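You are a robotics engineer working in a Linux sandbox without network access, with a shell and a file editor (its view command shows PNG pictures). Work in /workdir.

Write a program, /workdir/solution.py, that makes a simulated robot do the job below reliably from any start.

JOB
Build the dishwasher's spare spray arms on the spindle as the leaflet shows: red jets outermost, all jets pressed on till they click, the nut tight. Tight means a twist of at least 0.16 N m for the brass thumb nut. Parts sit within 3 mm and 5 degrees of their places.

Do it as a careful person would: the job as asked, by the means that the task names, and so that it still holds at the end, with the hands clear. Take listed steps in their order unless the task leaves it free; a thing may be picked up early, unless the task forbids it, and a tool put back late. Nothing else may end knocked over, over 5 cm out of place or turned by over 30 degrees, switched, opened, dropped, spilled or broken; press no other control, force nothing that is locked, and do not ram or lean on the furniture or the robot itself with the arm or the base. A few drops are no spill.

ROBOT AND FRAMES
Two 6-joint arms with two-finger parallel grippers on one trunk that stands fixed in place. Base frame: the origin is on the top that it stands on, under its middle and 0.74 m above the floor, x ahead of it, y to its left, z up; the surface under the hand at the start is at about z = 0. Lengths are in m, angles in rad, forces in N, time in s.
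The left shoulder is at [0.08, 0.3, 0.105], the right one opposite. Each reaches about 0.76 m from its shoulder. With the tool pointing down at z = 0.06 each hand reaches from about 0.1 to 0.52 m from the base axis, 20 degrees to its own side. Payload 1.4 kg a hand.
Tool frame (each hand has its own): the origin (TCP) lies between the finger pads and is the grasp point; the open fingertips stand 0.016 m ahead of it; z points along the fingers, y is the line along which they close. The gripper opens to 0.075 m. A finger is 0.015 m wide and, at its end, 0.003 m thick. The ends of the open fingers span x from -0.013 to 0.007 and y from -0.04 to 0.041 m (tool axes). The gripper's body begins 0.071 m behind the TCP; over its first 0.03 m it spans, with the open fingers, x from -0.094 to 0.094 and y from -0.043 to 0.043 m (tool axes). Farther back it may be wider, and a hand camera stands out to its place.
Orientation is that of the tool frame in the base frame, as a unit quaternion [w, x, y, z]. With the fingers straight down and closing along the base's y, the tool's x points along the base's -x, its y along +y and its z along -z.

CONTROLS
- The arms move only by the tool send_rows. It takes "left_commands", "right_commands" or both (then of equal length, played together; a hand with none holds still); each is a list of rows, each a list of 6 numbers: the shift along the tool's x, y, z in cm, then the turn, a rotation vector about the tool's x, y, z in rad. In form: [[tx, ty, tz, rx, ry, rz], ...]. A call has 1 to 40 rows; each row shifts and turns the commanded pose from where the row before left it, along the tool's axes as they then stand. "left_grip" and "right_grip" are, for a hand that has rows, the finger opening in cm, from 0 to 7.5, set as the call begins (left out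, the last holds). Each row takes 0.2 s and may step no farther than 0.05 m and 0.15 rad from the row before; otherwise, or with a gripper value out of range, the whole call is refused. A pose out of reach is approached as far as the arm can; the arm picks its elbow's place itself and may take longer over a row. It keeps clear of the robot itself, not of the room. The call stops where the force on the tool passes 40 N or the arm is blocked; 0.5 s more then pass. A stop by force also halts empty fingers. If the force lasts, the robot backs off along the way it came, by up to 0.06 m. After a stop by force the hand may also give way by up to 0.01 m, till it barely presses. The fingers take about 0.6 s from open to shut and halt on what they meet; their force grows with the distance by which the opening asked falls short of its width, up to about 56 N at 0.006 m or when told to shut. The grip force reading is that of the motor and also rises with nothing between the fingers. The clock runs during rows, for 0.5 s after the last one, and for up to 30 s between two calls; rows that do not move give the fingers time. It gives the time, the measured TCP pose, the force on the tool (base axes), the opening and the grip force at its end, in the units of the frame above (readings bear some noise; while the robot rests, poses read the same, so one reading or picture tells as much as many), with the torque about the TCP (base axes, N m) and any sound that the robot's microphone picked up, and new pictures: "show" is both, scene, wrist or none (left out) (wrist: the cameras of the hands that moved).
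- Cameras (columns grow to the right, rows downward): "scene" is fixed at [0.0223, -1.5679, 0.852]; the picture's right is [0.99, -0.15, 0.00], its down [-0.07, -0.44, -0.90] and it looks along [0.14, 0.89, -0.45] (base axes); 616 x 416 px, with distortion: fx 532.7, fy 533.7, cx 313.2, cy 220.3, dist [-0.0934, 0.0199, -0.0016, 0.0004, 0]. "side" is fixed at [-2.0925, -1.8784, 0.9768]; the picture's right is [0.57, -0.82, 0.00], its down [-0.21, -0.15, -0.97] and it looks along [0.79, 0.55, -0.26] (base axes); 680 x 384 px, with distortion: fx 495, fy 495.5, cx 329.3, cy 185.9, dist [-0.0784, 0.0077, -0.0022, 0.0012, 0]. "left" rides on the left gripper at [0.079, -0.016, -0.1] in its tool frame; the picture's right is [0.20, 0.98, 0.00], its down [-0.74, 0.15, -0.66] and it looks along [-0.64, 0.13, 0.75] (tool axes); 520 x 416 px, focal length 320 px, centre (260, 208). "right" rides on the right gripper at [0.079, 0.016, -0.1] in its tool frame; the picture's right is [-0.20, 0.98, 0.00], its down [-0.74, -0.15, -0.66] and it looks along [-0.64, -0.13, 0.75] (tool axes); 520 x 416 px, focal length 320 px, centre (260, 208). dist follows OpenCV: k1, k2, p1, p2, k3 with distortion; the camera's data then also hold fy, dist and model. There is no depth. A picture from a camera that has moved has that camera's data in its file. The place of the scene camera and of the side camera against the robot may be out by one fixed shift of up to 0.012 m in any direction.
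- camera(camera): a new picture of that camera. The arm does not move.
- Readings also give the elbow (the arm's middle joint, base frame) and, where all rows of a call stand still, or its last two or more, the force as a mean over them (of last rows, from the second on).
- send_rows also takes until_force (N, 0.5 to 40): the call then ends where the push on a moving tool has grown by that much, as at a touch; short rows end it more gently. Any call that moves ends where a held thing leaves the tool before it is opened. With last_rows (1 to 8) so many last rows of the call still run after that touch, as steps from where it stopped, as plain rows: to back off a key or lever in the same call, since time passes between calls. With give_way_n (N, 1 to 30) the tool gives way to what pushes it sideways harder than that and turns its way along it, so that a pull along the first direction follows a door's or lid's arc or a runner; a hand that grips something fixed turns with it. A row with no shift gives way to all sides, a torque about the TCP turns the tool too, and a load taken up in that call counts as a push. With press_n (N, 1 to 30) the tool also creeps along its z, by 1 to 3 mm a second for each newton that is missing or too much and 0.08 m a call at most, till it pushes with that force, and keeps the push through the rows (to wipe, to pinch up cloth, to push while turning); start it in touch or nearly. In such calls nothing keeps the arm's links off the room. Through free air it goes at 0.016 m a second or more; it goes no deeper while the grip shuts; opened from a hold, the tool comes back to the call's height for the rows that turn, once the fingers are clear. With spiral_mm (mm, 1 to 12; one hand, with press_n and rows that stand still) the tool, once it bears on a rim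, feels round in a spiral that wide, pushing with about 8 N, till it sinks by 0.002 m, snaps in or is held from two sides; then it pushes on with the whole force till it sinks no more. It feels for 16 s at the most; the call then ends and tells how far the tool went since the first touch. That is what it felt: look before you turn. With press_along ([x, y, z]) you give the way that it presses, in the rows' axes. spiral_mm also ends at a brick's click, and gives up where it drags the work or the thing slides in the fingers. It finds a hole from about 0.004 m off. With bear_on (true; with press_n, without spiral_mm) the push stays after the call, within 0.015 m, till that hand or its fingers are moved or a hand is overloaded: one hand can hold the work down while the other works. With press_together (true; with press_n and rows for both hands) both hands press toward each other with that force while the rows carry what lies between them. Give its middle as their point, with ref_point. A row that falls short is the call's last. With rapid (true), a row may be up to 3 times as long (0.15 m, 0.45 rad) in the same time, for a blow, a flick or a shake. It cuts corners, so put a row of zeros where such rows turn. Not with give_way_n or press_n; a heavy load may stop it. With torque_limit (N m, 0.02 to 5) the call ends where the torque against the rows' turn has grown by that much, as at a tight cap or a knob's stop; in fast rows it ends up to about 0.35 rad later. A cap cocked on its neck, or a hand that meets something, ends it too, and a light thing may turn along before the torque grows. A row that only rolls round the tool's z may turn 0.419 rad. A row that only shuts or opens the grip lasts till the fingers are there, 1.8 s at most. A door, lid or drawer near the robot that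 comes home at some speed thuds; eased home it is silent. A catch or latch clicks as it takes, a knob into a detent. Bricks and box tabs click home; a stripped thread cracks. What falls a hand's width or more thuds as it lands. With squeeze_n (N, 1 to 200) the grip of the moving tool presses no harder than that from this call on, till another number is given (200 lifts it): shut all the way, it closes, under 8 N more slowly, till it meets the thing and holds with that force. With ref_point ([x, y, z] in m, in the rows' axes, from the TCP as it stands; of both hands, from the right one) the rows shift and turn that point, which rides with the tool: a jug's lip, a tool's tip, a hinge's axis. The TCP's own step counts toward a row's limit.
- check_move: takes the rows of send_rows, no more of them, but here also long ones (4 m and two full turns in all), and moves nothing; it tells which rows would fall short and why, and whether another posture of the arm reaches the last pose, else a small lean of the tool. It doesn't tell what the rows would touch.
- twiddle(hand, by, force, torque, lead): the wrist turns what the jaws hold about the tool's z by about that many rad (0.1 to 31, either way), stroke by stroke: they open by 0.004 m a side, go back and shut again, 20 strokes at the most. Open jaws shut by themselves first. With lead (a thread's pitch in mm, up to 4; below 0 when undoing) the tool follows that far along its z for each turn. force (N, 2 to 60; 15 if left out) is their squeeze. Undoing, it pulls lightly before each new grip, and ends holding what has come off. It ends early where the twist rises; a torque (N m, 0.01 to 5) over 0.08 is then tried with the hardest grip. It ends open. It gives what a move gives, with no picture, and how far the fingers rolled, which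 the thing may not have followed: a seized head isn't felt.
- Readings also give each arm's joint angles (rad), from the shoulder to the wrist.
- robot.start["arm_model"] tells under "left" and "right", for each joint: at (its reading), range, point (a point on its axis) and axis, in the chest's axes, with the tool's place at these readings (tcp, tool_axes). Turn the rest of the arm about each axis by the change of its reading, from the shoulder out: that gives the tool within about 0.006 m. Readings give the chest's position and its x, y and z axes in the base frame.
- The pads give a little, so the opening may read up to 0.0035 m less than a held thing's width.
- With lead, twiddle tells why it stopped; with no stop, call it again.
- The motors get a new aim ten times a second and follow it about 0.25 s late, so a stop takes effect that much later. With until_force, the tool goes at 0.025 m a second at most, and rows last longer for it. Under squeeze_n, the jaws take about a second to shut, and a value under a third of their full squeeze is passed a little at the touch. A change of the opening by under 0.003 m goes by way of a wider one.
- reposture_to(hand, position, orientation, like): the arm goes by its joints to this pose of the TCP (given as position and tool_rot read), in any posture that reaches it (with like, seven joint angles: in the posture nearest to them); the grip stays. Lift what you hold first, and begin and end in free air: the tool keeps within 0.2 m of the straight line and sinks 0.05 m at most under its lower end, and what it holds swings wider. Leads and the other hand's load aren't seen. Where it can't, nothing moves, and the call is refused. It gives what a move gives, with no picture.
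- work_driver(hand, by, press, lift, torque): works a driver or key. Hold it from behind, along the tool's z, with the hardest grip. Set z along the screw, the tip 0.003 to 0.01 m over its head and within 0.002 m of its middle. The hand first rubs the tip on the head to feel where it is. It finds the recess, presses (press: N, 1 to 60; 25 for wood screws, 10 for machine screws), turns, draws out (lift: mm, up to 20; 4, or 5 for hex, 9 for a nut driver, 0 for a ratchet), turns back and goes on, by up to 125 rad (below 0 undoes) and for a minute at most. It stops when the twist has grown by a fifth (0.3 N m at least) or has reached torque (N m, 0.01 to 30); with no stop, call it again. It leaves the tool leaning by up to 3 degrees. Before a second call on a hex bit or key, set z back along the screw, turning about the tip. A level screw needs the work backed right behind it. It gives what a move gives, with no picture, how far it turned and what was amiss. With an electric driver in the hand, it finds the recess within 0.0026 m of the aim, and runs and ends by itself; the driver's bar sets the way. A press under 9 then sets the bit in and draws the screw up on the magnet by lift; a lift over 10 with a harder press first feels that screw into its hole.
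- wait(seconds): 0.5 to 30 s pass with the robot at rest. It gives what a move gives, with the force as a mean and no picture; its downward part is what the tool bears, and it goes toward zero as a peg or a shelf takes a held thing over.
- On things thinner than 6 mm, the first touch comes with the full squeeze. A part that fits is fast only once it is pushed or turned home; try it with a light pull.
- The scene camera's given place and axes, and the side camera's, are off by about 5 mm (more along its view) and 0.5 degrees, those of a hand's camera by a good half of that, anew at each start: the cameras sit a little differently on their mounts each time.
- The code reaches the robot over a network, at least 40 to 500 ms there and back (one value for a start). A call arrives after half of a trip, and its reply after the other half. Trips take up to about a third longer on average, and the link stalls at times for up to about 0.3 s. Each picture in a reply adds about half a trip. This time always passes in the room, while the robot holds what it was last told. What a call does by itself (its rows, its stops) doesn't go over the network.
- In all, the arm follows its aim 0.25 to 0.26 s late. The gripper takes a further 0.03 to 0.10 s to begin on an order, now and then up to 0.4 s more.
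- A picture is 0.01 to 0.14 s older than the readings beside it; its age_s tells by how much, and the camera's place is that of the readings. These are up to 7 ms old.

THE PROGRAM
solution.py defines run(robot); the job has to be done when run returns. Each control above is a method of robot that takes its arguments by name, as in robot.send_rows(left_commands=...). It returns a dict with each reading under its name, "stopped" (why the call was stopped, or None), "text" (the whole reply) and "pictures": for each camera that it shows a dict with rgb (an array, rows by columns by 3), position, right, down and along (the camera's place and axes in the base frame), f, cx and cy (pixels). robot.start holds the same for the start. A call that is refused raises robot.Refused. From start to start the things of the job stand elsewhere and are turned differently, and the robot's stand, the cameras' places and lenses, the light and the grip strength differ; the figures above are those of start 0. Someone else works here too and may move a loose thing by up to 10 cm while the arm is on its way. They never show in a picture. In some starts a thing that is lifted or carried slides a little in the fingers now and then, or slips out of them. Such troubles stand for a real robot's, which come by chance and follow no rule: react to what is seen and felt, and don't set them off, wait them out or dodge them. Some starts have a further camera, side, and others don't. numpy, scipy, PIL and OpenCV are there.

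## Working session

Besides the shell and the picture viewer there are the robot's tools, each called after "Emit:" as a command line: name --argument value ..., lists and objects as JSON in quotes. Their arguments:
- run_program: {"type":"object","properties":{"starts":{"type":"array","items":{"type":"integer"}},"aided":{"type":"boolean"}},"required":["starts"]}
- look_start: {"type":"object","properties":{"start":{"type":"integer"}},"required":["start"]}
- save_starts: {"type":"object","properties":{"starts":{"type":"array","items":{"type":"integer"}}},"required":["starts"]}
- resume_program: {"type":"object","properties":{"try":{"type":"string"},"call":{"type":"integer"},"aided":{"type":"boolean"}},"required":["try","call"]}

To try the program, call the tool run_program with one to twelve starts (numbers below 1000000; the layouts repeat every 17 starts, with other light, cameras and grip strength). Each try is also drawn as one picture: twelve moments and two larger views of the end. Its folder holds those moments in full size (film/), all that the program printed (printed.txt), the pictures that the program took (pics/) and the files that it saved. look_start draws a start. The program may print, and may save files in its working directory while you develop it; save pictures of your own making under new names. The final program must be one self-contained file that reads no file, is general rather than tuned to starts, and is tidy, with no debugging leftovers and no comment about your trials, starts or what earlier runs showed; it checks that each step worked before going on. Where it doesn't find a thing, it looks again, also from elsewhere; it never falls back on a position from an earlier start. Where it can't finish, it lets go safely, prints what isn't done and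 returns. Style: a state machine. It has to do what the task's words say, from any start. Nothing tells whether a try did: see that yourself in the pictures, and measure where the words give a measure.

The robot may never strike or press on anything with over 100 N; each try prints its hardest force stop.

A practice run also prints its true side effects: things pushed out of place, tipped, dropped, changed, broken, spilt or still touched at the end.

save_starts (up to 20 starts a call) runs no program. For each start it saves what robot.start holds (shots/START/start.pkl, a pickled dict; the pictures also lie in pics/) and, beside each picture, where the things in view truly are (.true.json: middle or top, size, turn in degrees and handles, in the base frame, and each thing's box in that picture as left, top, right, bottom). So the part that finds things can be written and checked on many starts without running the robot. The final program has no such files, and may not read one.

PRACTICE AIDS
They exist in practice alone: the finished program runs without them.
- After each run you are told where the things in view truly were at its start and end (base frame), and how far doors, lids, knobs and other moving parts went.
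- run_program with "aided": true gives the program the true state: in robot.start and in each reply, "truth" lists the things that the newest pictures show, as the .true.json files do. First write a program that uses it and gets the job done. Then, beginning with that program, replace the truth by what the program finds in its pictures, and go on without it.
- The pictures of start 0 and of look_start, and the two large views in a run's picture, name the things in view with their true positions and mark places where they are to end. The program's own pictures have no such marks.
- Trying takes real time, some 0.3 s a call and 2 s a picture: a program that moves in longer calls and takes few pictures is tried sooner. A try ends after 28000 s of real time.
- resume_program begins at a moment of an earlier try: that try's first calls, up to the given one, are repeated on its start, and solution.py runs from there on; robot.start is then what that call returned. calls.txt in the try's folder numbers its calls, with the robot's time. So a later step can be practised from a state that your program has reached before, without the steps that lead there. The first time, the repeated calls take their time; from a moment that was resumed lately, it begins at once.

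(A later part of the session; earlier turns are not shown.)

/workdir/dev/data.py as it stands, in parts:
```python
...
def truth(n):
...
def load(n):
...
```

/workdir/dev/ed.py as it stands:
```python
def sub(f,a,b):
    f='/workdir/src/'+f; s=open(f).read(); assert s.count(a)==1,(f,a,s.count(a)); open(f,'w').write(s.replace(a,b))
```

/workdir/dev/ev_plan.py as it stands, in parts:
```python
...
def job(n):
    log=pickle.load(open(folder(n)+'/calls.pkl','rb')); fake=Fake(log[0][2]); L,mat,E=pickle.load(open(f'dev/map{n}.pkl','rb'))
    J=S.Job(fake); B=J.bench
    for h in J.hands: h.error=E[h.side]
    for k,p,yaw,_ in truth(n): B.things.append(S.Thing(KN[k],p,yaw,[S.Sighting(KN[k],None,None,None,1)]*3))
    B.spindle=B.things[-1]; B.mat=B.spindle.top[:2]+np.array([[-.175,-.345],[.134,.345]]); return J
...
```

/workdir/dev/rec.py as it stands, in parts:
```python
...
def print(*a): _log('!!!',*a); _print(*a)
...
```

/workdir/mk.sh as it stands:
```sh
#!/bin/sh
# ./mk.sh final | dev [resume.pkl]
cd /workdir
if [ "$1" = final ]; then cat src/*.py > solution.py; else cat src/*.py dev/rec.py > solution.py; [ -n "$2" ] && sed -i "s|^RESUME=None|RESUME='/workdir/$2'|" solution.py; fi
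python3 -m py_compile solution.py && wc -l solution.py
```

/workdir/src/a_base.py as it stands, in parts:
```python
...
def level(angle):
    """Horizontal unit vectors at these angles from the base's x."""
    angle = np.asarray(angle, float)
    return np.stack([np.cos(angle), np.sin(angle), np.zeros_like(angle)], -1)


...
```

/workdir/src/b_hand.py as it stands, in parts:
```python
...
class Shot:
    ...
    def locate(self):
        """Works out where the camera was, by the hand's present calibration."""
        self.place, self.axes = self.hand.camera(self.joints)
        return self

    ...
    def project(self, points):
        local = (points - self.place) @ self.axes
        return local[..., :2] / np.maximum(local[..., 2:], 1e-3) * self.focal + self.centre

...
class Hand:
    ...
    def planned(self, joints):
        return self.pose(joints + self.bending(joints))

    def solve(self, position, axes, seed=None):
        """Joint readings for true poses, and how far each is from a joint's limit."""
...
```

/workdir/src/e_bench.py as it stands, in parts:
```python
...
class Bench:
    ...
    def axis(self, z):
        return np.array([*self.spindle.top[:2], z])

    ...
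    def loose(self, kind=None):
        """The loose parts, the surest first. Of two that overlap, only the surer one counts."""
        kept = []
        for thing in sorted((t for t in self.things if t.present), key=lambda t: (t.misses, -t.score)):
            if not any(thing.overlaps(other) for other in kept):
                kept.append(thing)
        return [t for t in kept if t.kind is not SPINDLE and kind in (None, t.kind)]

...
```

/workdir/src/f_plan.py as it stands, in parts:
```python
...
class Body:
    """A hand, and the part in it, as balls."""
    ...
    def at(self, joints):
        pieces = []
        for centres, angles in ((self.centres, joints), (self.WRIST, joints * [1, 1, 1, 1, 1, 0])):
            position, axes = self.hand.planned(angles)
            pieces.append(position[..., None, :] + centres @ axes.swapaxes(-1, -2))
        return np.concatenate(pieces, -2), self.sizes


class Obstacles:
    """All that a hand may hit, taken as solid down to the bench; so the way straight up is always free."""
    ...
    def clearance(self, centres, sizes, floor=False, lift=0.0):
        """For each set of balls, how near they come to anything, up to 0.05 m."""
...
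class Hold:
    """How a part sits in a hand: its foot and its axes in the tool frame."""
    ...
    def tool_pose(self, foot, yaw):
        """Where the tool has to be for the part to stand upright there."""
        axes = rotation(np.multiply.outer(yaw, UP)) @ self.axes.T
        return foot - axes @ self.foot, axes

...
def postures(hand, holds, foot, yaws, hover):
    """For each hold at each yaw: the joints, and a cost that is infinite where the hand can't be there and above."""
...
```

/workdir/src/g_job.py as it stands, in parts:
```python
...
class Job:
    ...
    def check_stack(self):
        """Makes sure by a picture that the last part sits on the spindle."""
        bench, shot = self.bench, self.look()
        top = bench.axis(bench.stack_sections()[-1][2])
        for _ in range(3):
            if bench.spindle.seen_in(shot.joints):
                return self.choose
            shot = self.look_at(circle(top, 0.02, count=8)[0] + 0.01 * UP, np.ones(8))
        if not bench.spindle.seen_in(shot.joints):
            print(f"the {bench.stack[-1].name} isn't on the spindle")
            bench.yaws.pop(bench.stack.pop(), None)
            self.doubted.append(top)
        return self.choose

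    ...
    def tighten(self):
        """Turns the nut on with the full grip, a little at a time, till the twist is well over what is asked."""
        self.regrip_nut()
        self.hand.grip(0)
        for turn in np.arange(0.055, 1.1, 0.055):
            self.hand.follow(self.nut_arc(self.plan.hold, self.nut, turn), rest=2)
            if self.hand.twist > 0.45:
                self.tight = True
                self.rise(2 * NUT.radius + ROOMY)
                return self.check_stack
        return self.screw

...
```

```bash
cd /workdir && python3 - <<'E'
import sys; sys.path.insert(0,'dev')
from ed import sub
sub('g_job.py','''                self.tight = True
''','''                self.tight, self.bench.proud = True, 0.0
''')
sub('g_job.py','''            bench.yaws.pop(bench.stack.pop(), None)
''','''            bench.yaws.pop(bench.stack.pop(), None)
            self.tight = False
''')
E
(python3 dev/ev_plan.py 0 1 2 3 4 5 6 7 8 > /tmp/p1.txt 2>&1 &) ; python3 dev/ev_plan.py 9 10 11 12 13 14 15 16 > /tmp/p2.txt 2>&1; sleep 20; cat /tmp/p1.txt /tmp/p2.txt
```

```text
0 36s riL45:0.9 ASIDE-yeR30:1.0 ASIDE-nuR30:0.8 wiR15:0.5 blL15:0.6 blL30:0.6 blR15:0.7 blR30:0.8 reR15:0.7 ASIDE-reL0:0.9 reL15:0.5 buR30:0.7 thR15:1.3 yeR30:0.7 yeR30:0.8 yeR15:0.8 yeR30:0.7 nuR30:0.6 | fix [True, True]
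1 39s riR15:0.9 ASIDE-blR15:0.8 ASIDE-yeR15:0.8 ASIDE-yeR15:1.0 wiR15:0.4 blR0:0.7 blR15:0.7 blR60:1.1 ASIDE-blL45:1.2 blR15:0.6 reR15:0.6 reR45:0.9 buR45:0.9 thR15:0.6 yeR30:0.7 yeR30:0.7 yeR15:0.7 yeR30:0.7 nuR15:0.5 | fix [True, True]
2 44s riL30:0.8 ASIDE-blL15:0.8 ASIDE-blL60:1.7 ASIDE-yeL45:1.4 ASIDE-yeR15:0.9 wiL45:0.9 blL15:0.6 blL30:0.7 blR30:0.7 blL15:1.3 reL15:0.8 reL60:1.2 buR45:0.9 thL30:0.5 yeR45:0.8 yeL30:0.8 yeL45:0.8 yeR72:2.1 nuR60:1.0 | fix [True, True]
3 40s riL45:1.0 ASIDE-blR15:0.8 ASIDE-yeR45:1.3 wiR30:0.4 blR15:0.6 blR15:0.6 blL15:0.6 blR0:0.9(20,6) reL30:0.6 reR45:0.8 buR15:0.8 thR15:0.5 yeR15:0.7 yeR30:0.8 ASIDE-yeL15:1.1 yeR45:0.9 yeR0:2.4 nuR60:1.2 | fix [True, True]
4 40s riL45:0.9 ASIDE-blL60:1.7 ASIDE-yeL30:1.1 ASIDE-yeL15:1.0 ASIDE-yeR15:1.0 wiL30:0.4 blR15:0.6 blL15:0.6 blR30:0.7 blL0:1.4 reR15:0.6 reL0:0.6 buL30:0.7 thR45:0.7 yeR30:0.7 yeL15:0.8 yeL45:0.9 yeL45:0.9 nuR45:1.1 | fix [True, True]
5 29s ASIDE-riL15:0.9 riR30:0.8 ASIDE-blL60:2.1 ASIDE-yeL60:2.2 ASIDE-yeR60:1.8 wiL60:1.5 blR30:0.6 blR15:0.7 blL30:0.7 blL45:0.9 reR30:0.7 reL0:0.9 buR30:0.9 thR30:0.5 yeR30:0.7 yeL30:0.7 yeR45:0.8 yeR45:0.9 nuR30:0.6 | fix [True, True]
6 27s riR45:0.9 wiR30:0.4 blR0:0.6 blR30:0.7 blR0:1.2 blR60:1.3 reR30:0.7 reR15:0.7 buR45:1.1 thR15:0.4 yeR30:0.7 yeR30:0.7 yeR30:0.7 yeR15:1.2 nuR45:0.8 | fix [True, True]
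9 25s riL45:0.9 ASIDE-reR30:1.0 ASIDE-nuL15:0.9 wiR45:0.5 blR30:0.7 blL45:0.9 blR45:1.0 ASIDE-blL30:1.4 blL30:0.6 reL30:0.6 reR30:0.8 buR30:0.9 thR45:0.5 yeR15:0.7 yeR45:1.2 yeR45:1.2 yeR15:2.0 nuR30:0.6 | fix [True, True]
10 39s riR30:0.9 ASIDE-blR15:0.8 ASIDE-reR15:1.0 ASIDE-thR15:0.8 ASIDE-yeR60:1.8 wiR30:0.4 blR15:0.6 blR30:0.7 blR15:0.9 blL60:1.5 reL30:0.6 reR30:0.7 buR15:1.1 thR30:0.5 yeR15:0.7 yeR30:0.7 yeR15:0.8 yeR45:0.8 nuR30:0.5 | fix [True, True]
11 32s riR30:0.8 ASIDE-blR15:0.9 ASIDE-yeR15:0.9 wiR30:0.5 blR15:0.7 blR15:0.9 blR45:1.0 ASIDE-blL45:1.3 blR15:0.7 reR30:0.7 reR30:0.8 buR60:1.7 thR30:0.5 yeR30:0.7 yeR30:0.7 yeR0:1.0 yeR45:1.1 nuR30:0.7 | fix [True, True]
12 31s riL45:0.9 ASIDE-blL15:0.8 ASIDE-blL15:0.8 wiL15:0.6 blL0:0.6 blL15:0.6 blL15:0.6 blL60:1.1 reL15:0.6 reL30:0.7 buL45:1.0 thL30:0.9 yeL30:0.7 yeL15:0.9 yeL45:1.4 yeL72:3.4 nuL45:0.8 | fix [True, True]
13 41s ASIDE-riL60:1.9 riL30:0.8 ASIDE-reR0:1.0 ASIDE-yeR0:1.1 ASIDE-nuR0:1.0 wiL30:0.5 blL30:0.6 blL30:0.7 blL15:0.7 blL0:0.9 reR15:0.5 reL15:0.6 buL45:1.1 thR15:0.5 yeR15:0.7 yeR30:0.8 ASIDE-yeR0:1.0 yeL30:0.7 yeL45:1.0 nuR30:0.6 | fix [True, True]
14 28s riR30:1.3 ASIDE-thR30:3.0 wiR30:0.6 blL30:0.6 blR30:0.8 blR30:0.8 blL60:1.6 reL30:0.6 reR15:0.7 buR30:0.7 thR30:0.5 yeR30:0.7 yeR15:0.7 yeR45:0.9 yeR60:2.1 nuR45:0.7 | fix [True, True]
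15 31s riL30:0.8 ASIDE-yeR15:0.8 ASIDE-yeL15:1.1 wiL30:1.0 blL15:0.7 blL15:0.7 blL0:0.8 blL45:0.8 reL0:0.7 reL45:0.8 buL30:0.7 thR45:0.7 yeL30:0.7 yeL30:0.7 yeL15:0.7 STUCK no hand can get at the yellow rinse jet | fix [True, True]
16 30s riL30:1.1 ASIDE-yeR15:1.0 wiL15:1.8 blL15:0.6 blR30:0.6 blL15:0.7 blL0:1.0 reL15:0.6 reR0:1.4 buR45:0.8 thL30:0.5 yeL15:0.7 yeR45:0.8 yeL30:0.8 yeL45:1.1 nuL30:0.6 | fix [True, True]
```

```bash
cd /workdir && cat /tmp/p1.txt | tail -2; cat > /tmp/t15.py <<'E'
import sys; sys.path.insert(0,'dev')
from ev_plan import *
J=job(15); B=J.bench; print('spindle',B.spindle.top, 'mat',B.mat)
th=max(B.loose(S.YELLOW),key=lambda t:t.top[0]); print(th.top, th.top-B.spindle.top)
h=B.hands[0]; O=S.Obstacles(B,h,th); yaws=np.radians(np.arange(-90,90,5))
for tilt in (.3,.45,.6,.72,.85,1.0):
    hold=S.Hold.planned(S.YELLOW,tilt,0,.003); q,c=S.postures(h,[hold],th.foot,yaws,S.HOVER); body=S.Body(h,.022)
    cl=O.clearance(*body.at(q[0])); ok=c[0]<np.inf
    print(tilt,[(int(np.degrees(y)),round(float(x)*1e3,1)) for y,x,o in zip(yaws,cl,ok) if o])
    if ok.any():
        i=np.where(ok,cl,-9).argmax(); C,sz=body.at(q[0,i]); each=O.clearance(C[:,None],0.0)-sz; j=each.argmin(); print('     worst ball',j,len(sz),C[j],sz[j], body.centres[j] if j<len(body.centres) else 'wrist')
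E
python3 /tmp/t15.py; ls runs/024_start15/pics | head -50
```

```text
7 41s riR45:1.2(13,17) ASIDE-reL15:0.7 ASIDE-yeR15:0.9 ASIDE-yeR60:2.0 ASIDE-yeR30:1.6 wiL30:0.4 blL15:0.6 blL30:0.6 blL0:0.8 ASIDE-blL15:1.1 blR30:0.6 reR30:0.6 reL0:1.3 buL30:1.3 thL30:0.7(19,13) yeL30:0.7 yeR45:0.9 yeL30:0.9 yeL45:0.9 nuR45:0.7 | fix [True, True]
8 26s riR45:1.0 ASIDE-reR15:0.8 ASIDE-buR15:0.9 wiR30:0.4 blR15:0.7 blR15:0.7 blR0:0.7 blR30:0.8 reR15:0.6 reL45:0.7 buR30:0.7 thR30:0.5 ASIDE-yeR15:0.9 yeR30:0.7 yeR15:0.7 yeR30:0.8 yeR45:0.8 nuR60:1.6 | fix [True, True]
spindle [0.34 0.09 0.01] mat [[ 0.16 -0.26]
 [ 0.47  0.43]]
[ 0.63 -0.17  0.01] [ 0.29 -0.26  0.01]
0.3 []
0.45 []
0.6 [(-25, -41.6), (-20, -35.7), (-14, -29.6), (-10, -23.3), (-5, -17.1), (0, -10.8), (5, -4.5), (10, -2.9), (14, -3.4), (20, -4.1), (25, -6.7), (29, -9.0), (35, -10.8), (40, -12.3), (45, -13.3), (50, -14.0), (55, -14.1)]
     worst ball 139 175 [ 0.63 -0.13  0.14] 0.014 [-0.08  0.03 -0.08]
0.72 [(-40, -55.7), (-35, -49.1), (-29, -43.3), (-25, -38.1), (-20, -33.8), (-14, -27.9), (-10, -20.6), (-5, -13.0), (0, -5.5), (5, -0.8), (10, -0.2), (14, 0.6), (20, 0.5), (25, -1.0), (29, -2.3), (35, -3.1), (40, -3.7), (45, -3.9), (50, -3.7), (55, -3.1), (59, -2.3), (65, -1.0)]
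     worst ball 139 175 [ 0.62 -0.14  0.14] 0.014 [-0.08  0.03 -0.08]
0.85 [(-45, -52.4), (-40, -43.3), (-35, -35.7), (-29, -32.0), (-25, -27.8), (-20, -23.2), (-14, -18.2), (-10, -12.8), (-5, -7.2), (0, -1.2), (5, 0.6), (10, 2.6), (14, 4.9), (20, 5.7), (25, 5.3), (29, 5.3), (35, 5.5), (40, 6.0), (45, 6.8), (50, 7.9), (55, 9.2), (59, 10.8), (65, 12.6), (70, 3.6)]
     worst ball 172 175 [ 0.64 -0.26  0.19] 0.043 wrist
1.0 [(-50, -64.6), (-45, -55.2), (-40, -46.3), (-35, -41.2), (-29, -36.8), (-25, -31.9), (-20, -26.5), (-14, -20.7), (-10, -14.5), (-5, -8.0), (0, -1.2), (5, 2.2), (10, 5.9), (14, 9.7), (20, 11.7), (25, 12.8), (29, 14.1), (35, 15.7), (40, 17.4), (45, 19.3), (50, 21.5), (55, 23.7), (59, 26.1), (65, 26.5), (70, 13.2), (75, -0.2)]
     worst ball 172 175 [ 0.62 -0.28  0.18] 0.043 wrist
000_left.json
000_left.png
000_right.json
000_right.png
000_scene.json
000_scene.png
000_side.json
000_side.png
007_right.json
007_right.png
009_right.json
009_right.png
010_right.json
010_right.png
012_right.json
012_right.png
013_right.json
013_right.png
015_right.json
015_right.png
016_right.json
016_right.png
018_right.json
018_right.png
019_right.json
019_right.png
020_right.json
020_right.png
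022_right.json
022_right.png
023_right.json
023_right.png
024_right.json
024_right.png
026_right.json
026_right.png
027_right.json
027_right.png
028_right.json
028_right.png
030_right.json
030_right.png
031_right.json
031_right.png
033_right.json
033_right.png
034_left.json
034_left.png
036_left.json
036_left.png
```

```bash
cd /workdir && python3 - <<'E'
import cv2,numpy as np,glob
ims=[cv2.imread(p) for p in ['runs/024_start15/pics/000_scene.png','runs/024_start15/pics/000_side.png','runs/024_start15/pics/009_right.png','runs/024_start15/pics/007_right.png']]
for i in ims: print(i.shape)
ims=[cv2.resize(i,(700,480)) for i in ims]
cv2.imwrite('/tmp/m.png',np.vstack([np.hstack(ims[:2]),np.hstack(ims[2:])]))
E
ls runs/024_start15 runs/024_start15/film 2>/dev/null | head -40
```

```text
(416, 616, 3)
(384, 680, 3)
(416, 520, 3)
(416, 520, 3)
runs/024_start15:
calls.pkl
calls.txt
film
film.png
pics
printed.txt
shots.pkl
solution.py

runs/024_start15/film:
00_0s.png
01_12s.png
02_23s.png
03_38s.png
04_52s.png
05_59s.png
06_76s.png
07_87s.png
08_102s.png
09_116s.png
10_123s.png
11_134s.png
```

View /tmp/m.png

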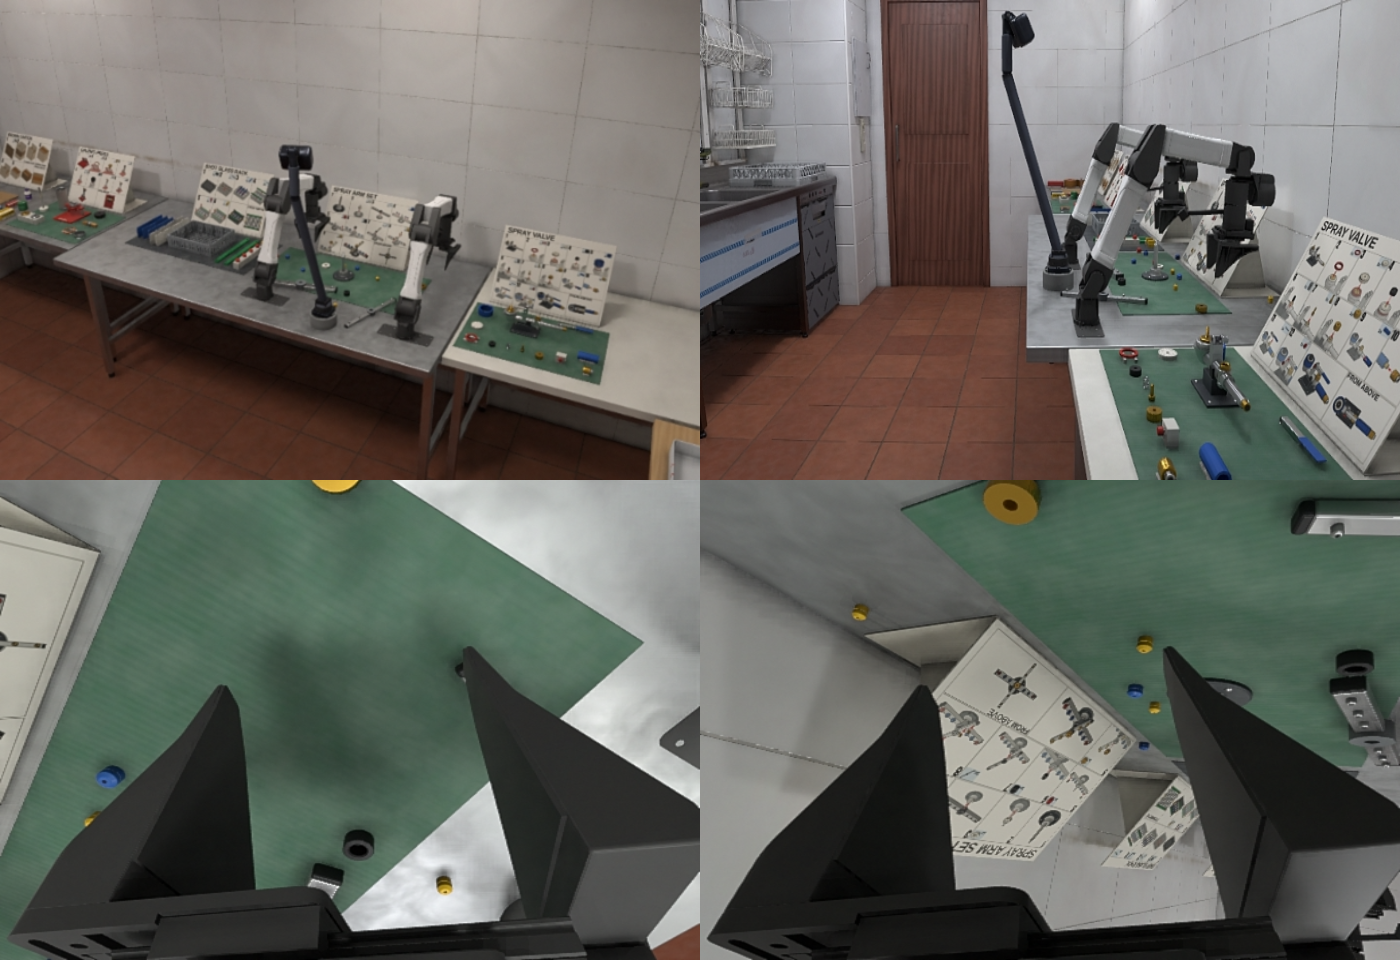

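```bash
cd /workdir && cat > /tmp/t15b.py <<'E'
import sys; sys.path.insert(0,'dev')
from ev_plan import *
H,shots=load(15); L,mat,E=pickle.load(open('dev/map15.pkl','rb'))
for k,h in H.items(): h.error=E[k]
sp=[p for k,p,_,_ in truth(15) if k=='spindle'][0]*[1,1,0]
ims=[]
for i,s in enumerate(shots):
    s.locate(); c=sp+[.24,-.213,.04]; u=s.project(c)
    if (c-s.place)@s.axes[:,2]>0.05 and 30<u[0]<490 and 10<u[1]<300:
        im=s.rgb[...,::-1].copy(); im=cv2.resize(im,None,fx=3,fy=3)
        def line(a,b,col): cv2.line(im,*[tuple(((s.project(sp+np.array(p))+.5)*3).astype(int)) for p in(a,b)],col,1)
        y=-.213
        line((.149,y,0),(.149+.27*np.tan(S.LEAFLET_LEAN),y,.27),(0,0,255)); line((.149,y,0),(.35,y,0),(0,0,255))
        for x in (.2,.25,.3): line((x,y,0),(x,y,.1),(255,0,0))
        for z in (.05,.1): line((.2,y,z),(.3,y,z),(255,0,0))
        im=cv2.getRectSubPix(im,(700,600),tuple(map(float,u*3))); cv2.putText(im,str(i),(5,20),0,.7,(0,255,255)); ims.append(im)
print(len(ims))
while len(ims)%2: ims.append(ims[0]*0)
cv2.imwrite('/tmp/m.png',np.vstack([np.hstack(ims[i:i+2]) for i in range(0,min(len(ims),4),2)]))
E
python3 /tmp/t15b.py
```

```text
6
```

View /tmp/m.png

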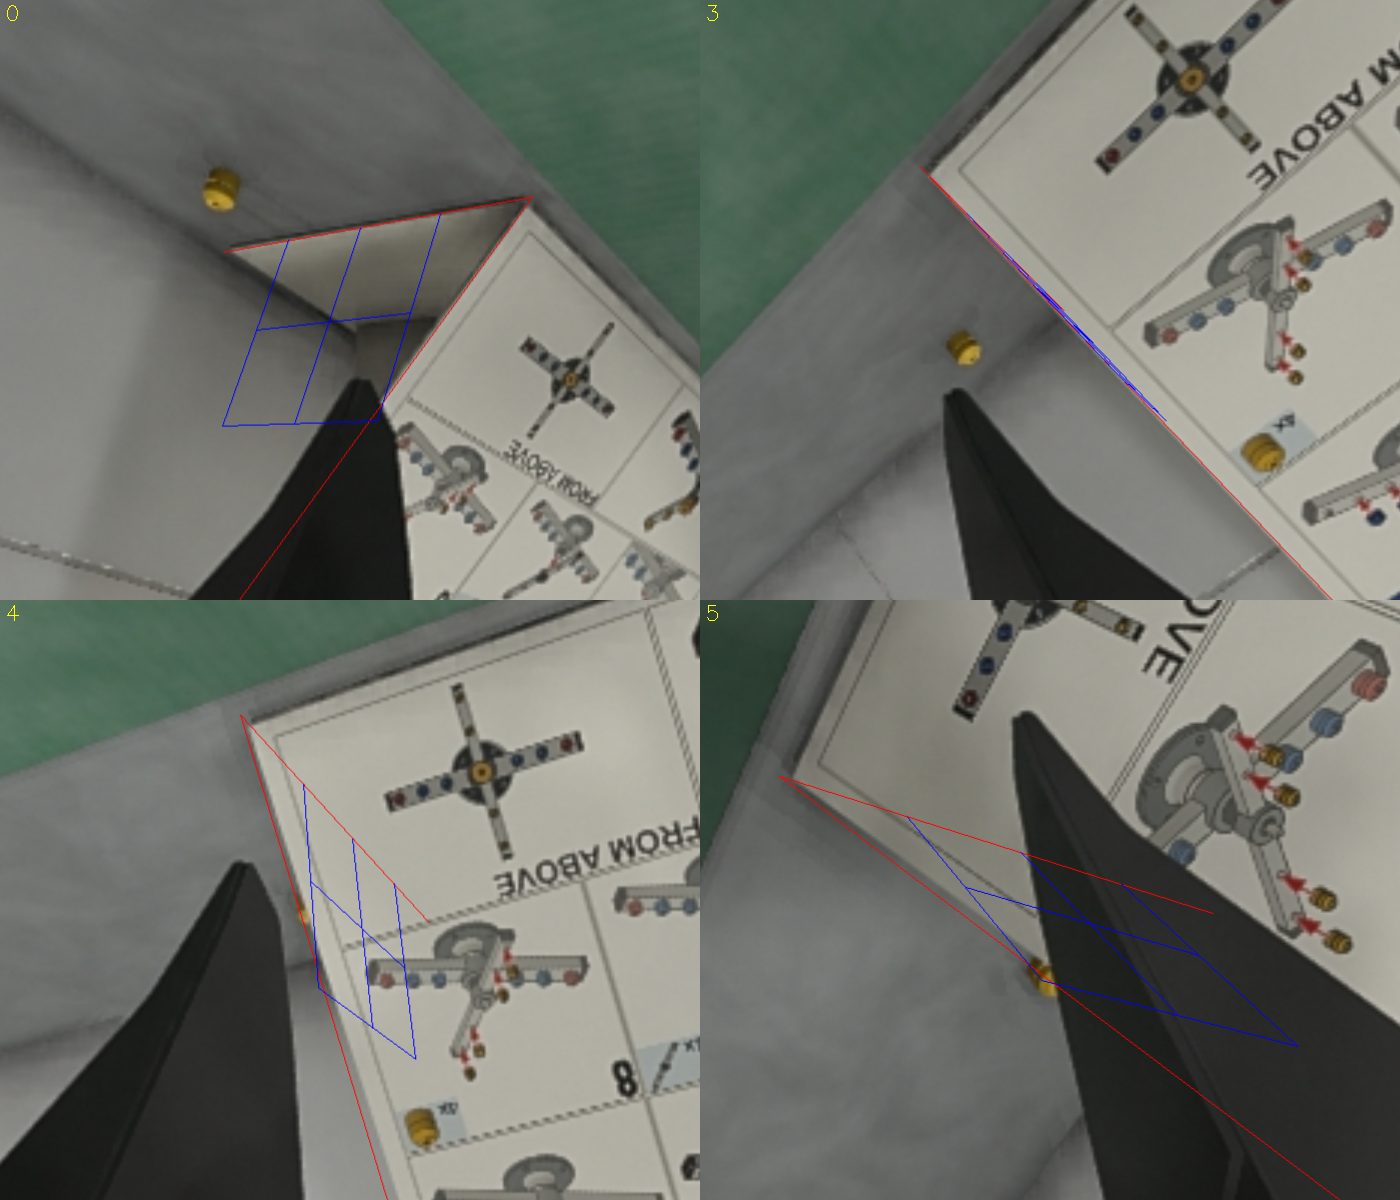

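```bash
cd /workdir && sed -i 's/^TILTS = .*/TILTS = (0.0, 0.15, 0.3, 0.45, 0.6, 0.72, 0.8)/' src/f_plan.py && python3 dev/ev_plan.py 15 12 && ./mk.sh dev && python3 - <<'E'
import sys; sys.path.insert(0,'dev')
from ev_plan import *
J=job(9); h=J.hands[0]; hold=S.Hold.planned(S.RING,.3)
shares=np.linspace(0,1,32)[1:]; off=.004*shares[:,None]*S.level(5*np.pi*shares)
q,room=h.solve(*hold.tool_pose(J.bench.axis(.1)+off,0.5),h.solve(*hold.tool_pose(J.bench.axis(.1),0.5))[0]); print(q.shape,room.min())
E
```

```text
15 23s riL30:0.8 ASIDE-yeR15:0.8 ASIDE-yeR80:5.6(9,17) wiL30:1.0 blL15:0.7 blL15:0.7 blL0:0.8 blL45:0.8 reL0:0.7 reL45:0.8 buL30:0.7 thR45:0.7 yeL30:0.7 yeL30:0.7 yeL15:0.7 yeL80:2.6 nuR45:0.8 | fix [True, True]
12 31s riL45:0.9 ASIDE-blL15:0.8 ASIDE-blL15:0.8 wiL15:0.6 blL0:0.6 blL15:0.6 blL15:0.6 blL60:1.1 reL15:0.6 reL30:0.7 buL45:1.0 thL30:0.9 yeL30:0.7 yeL15:0.9 yeL45:1.4 yeL80:2.5 nuL45:0.8 | fix [True, True]
2141 solution.py
(31, 6) 0.38047459945845863
```

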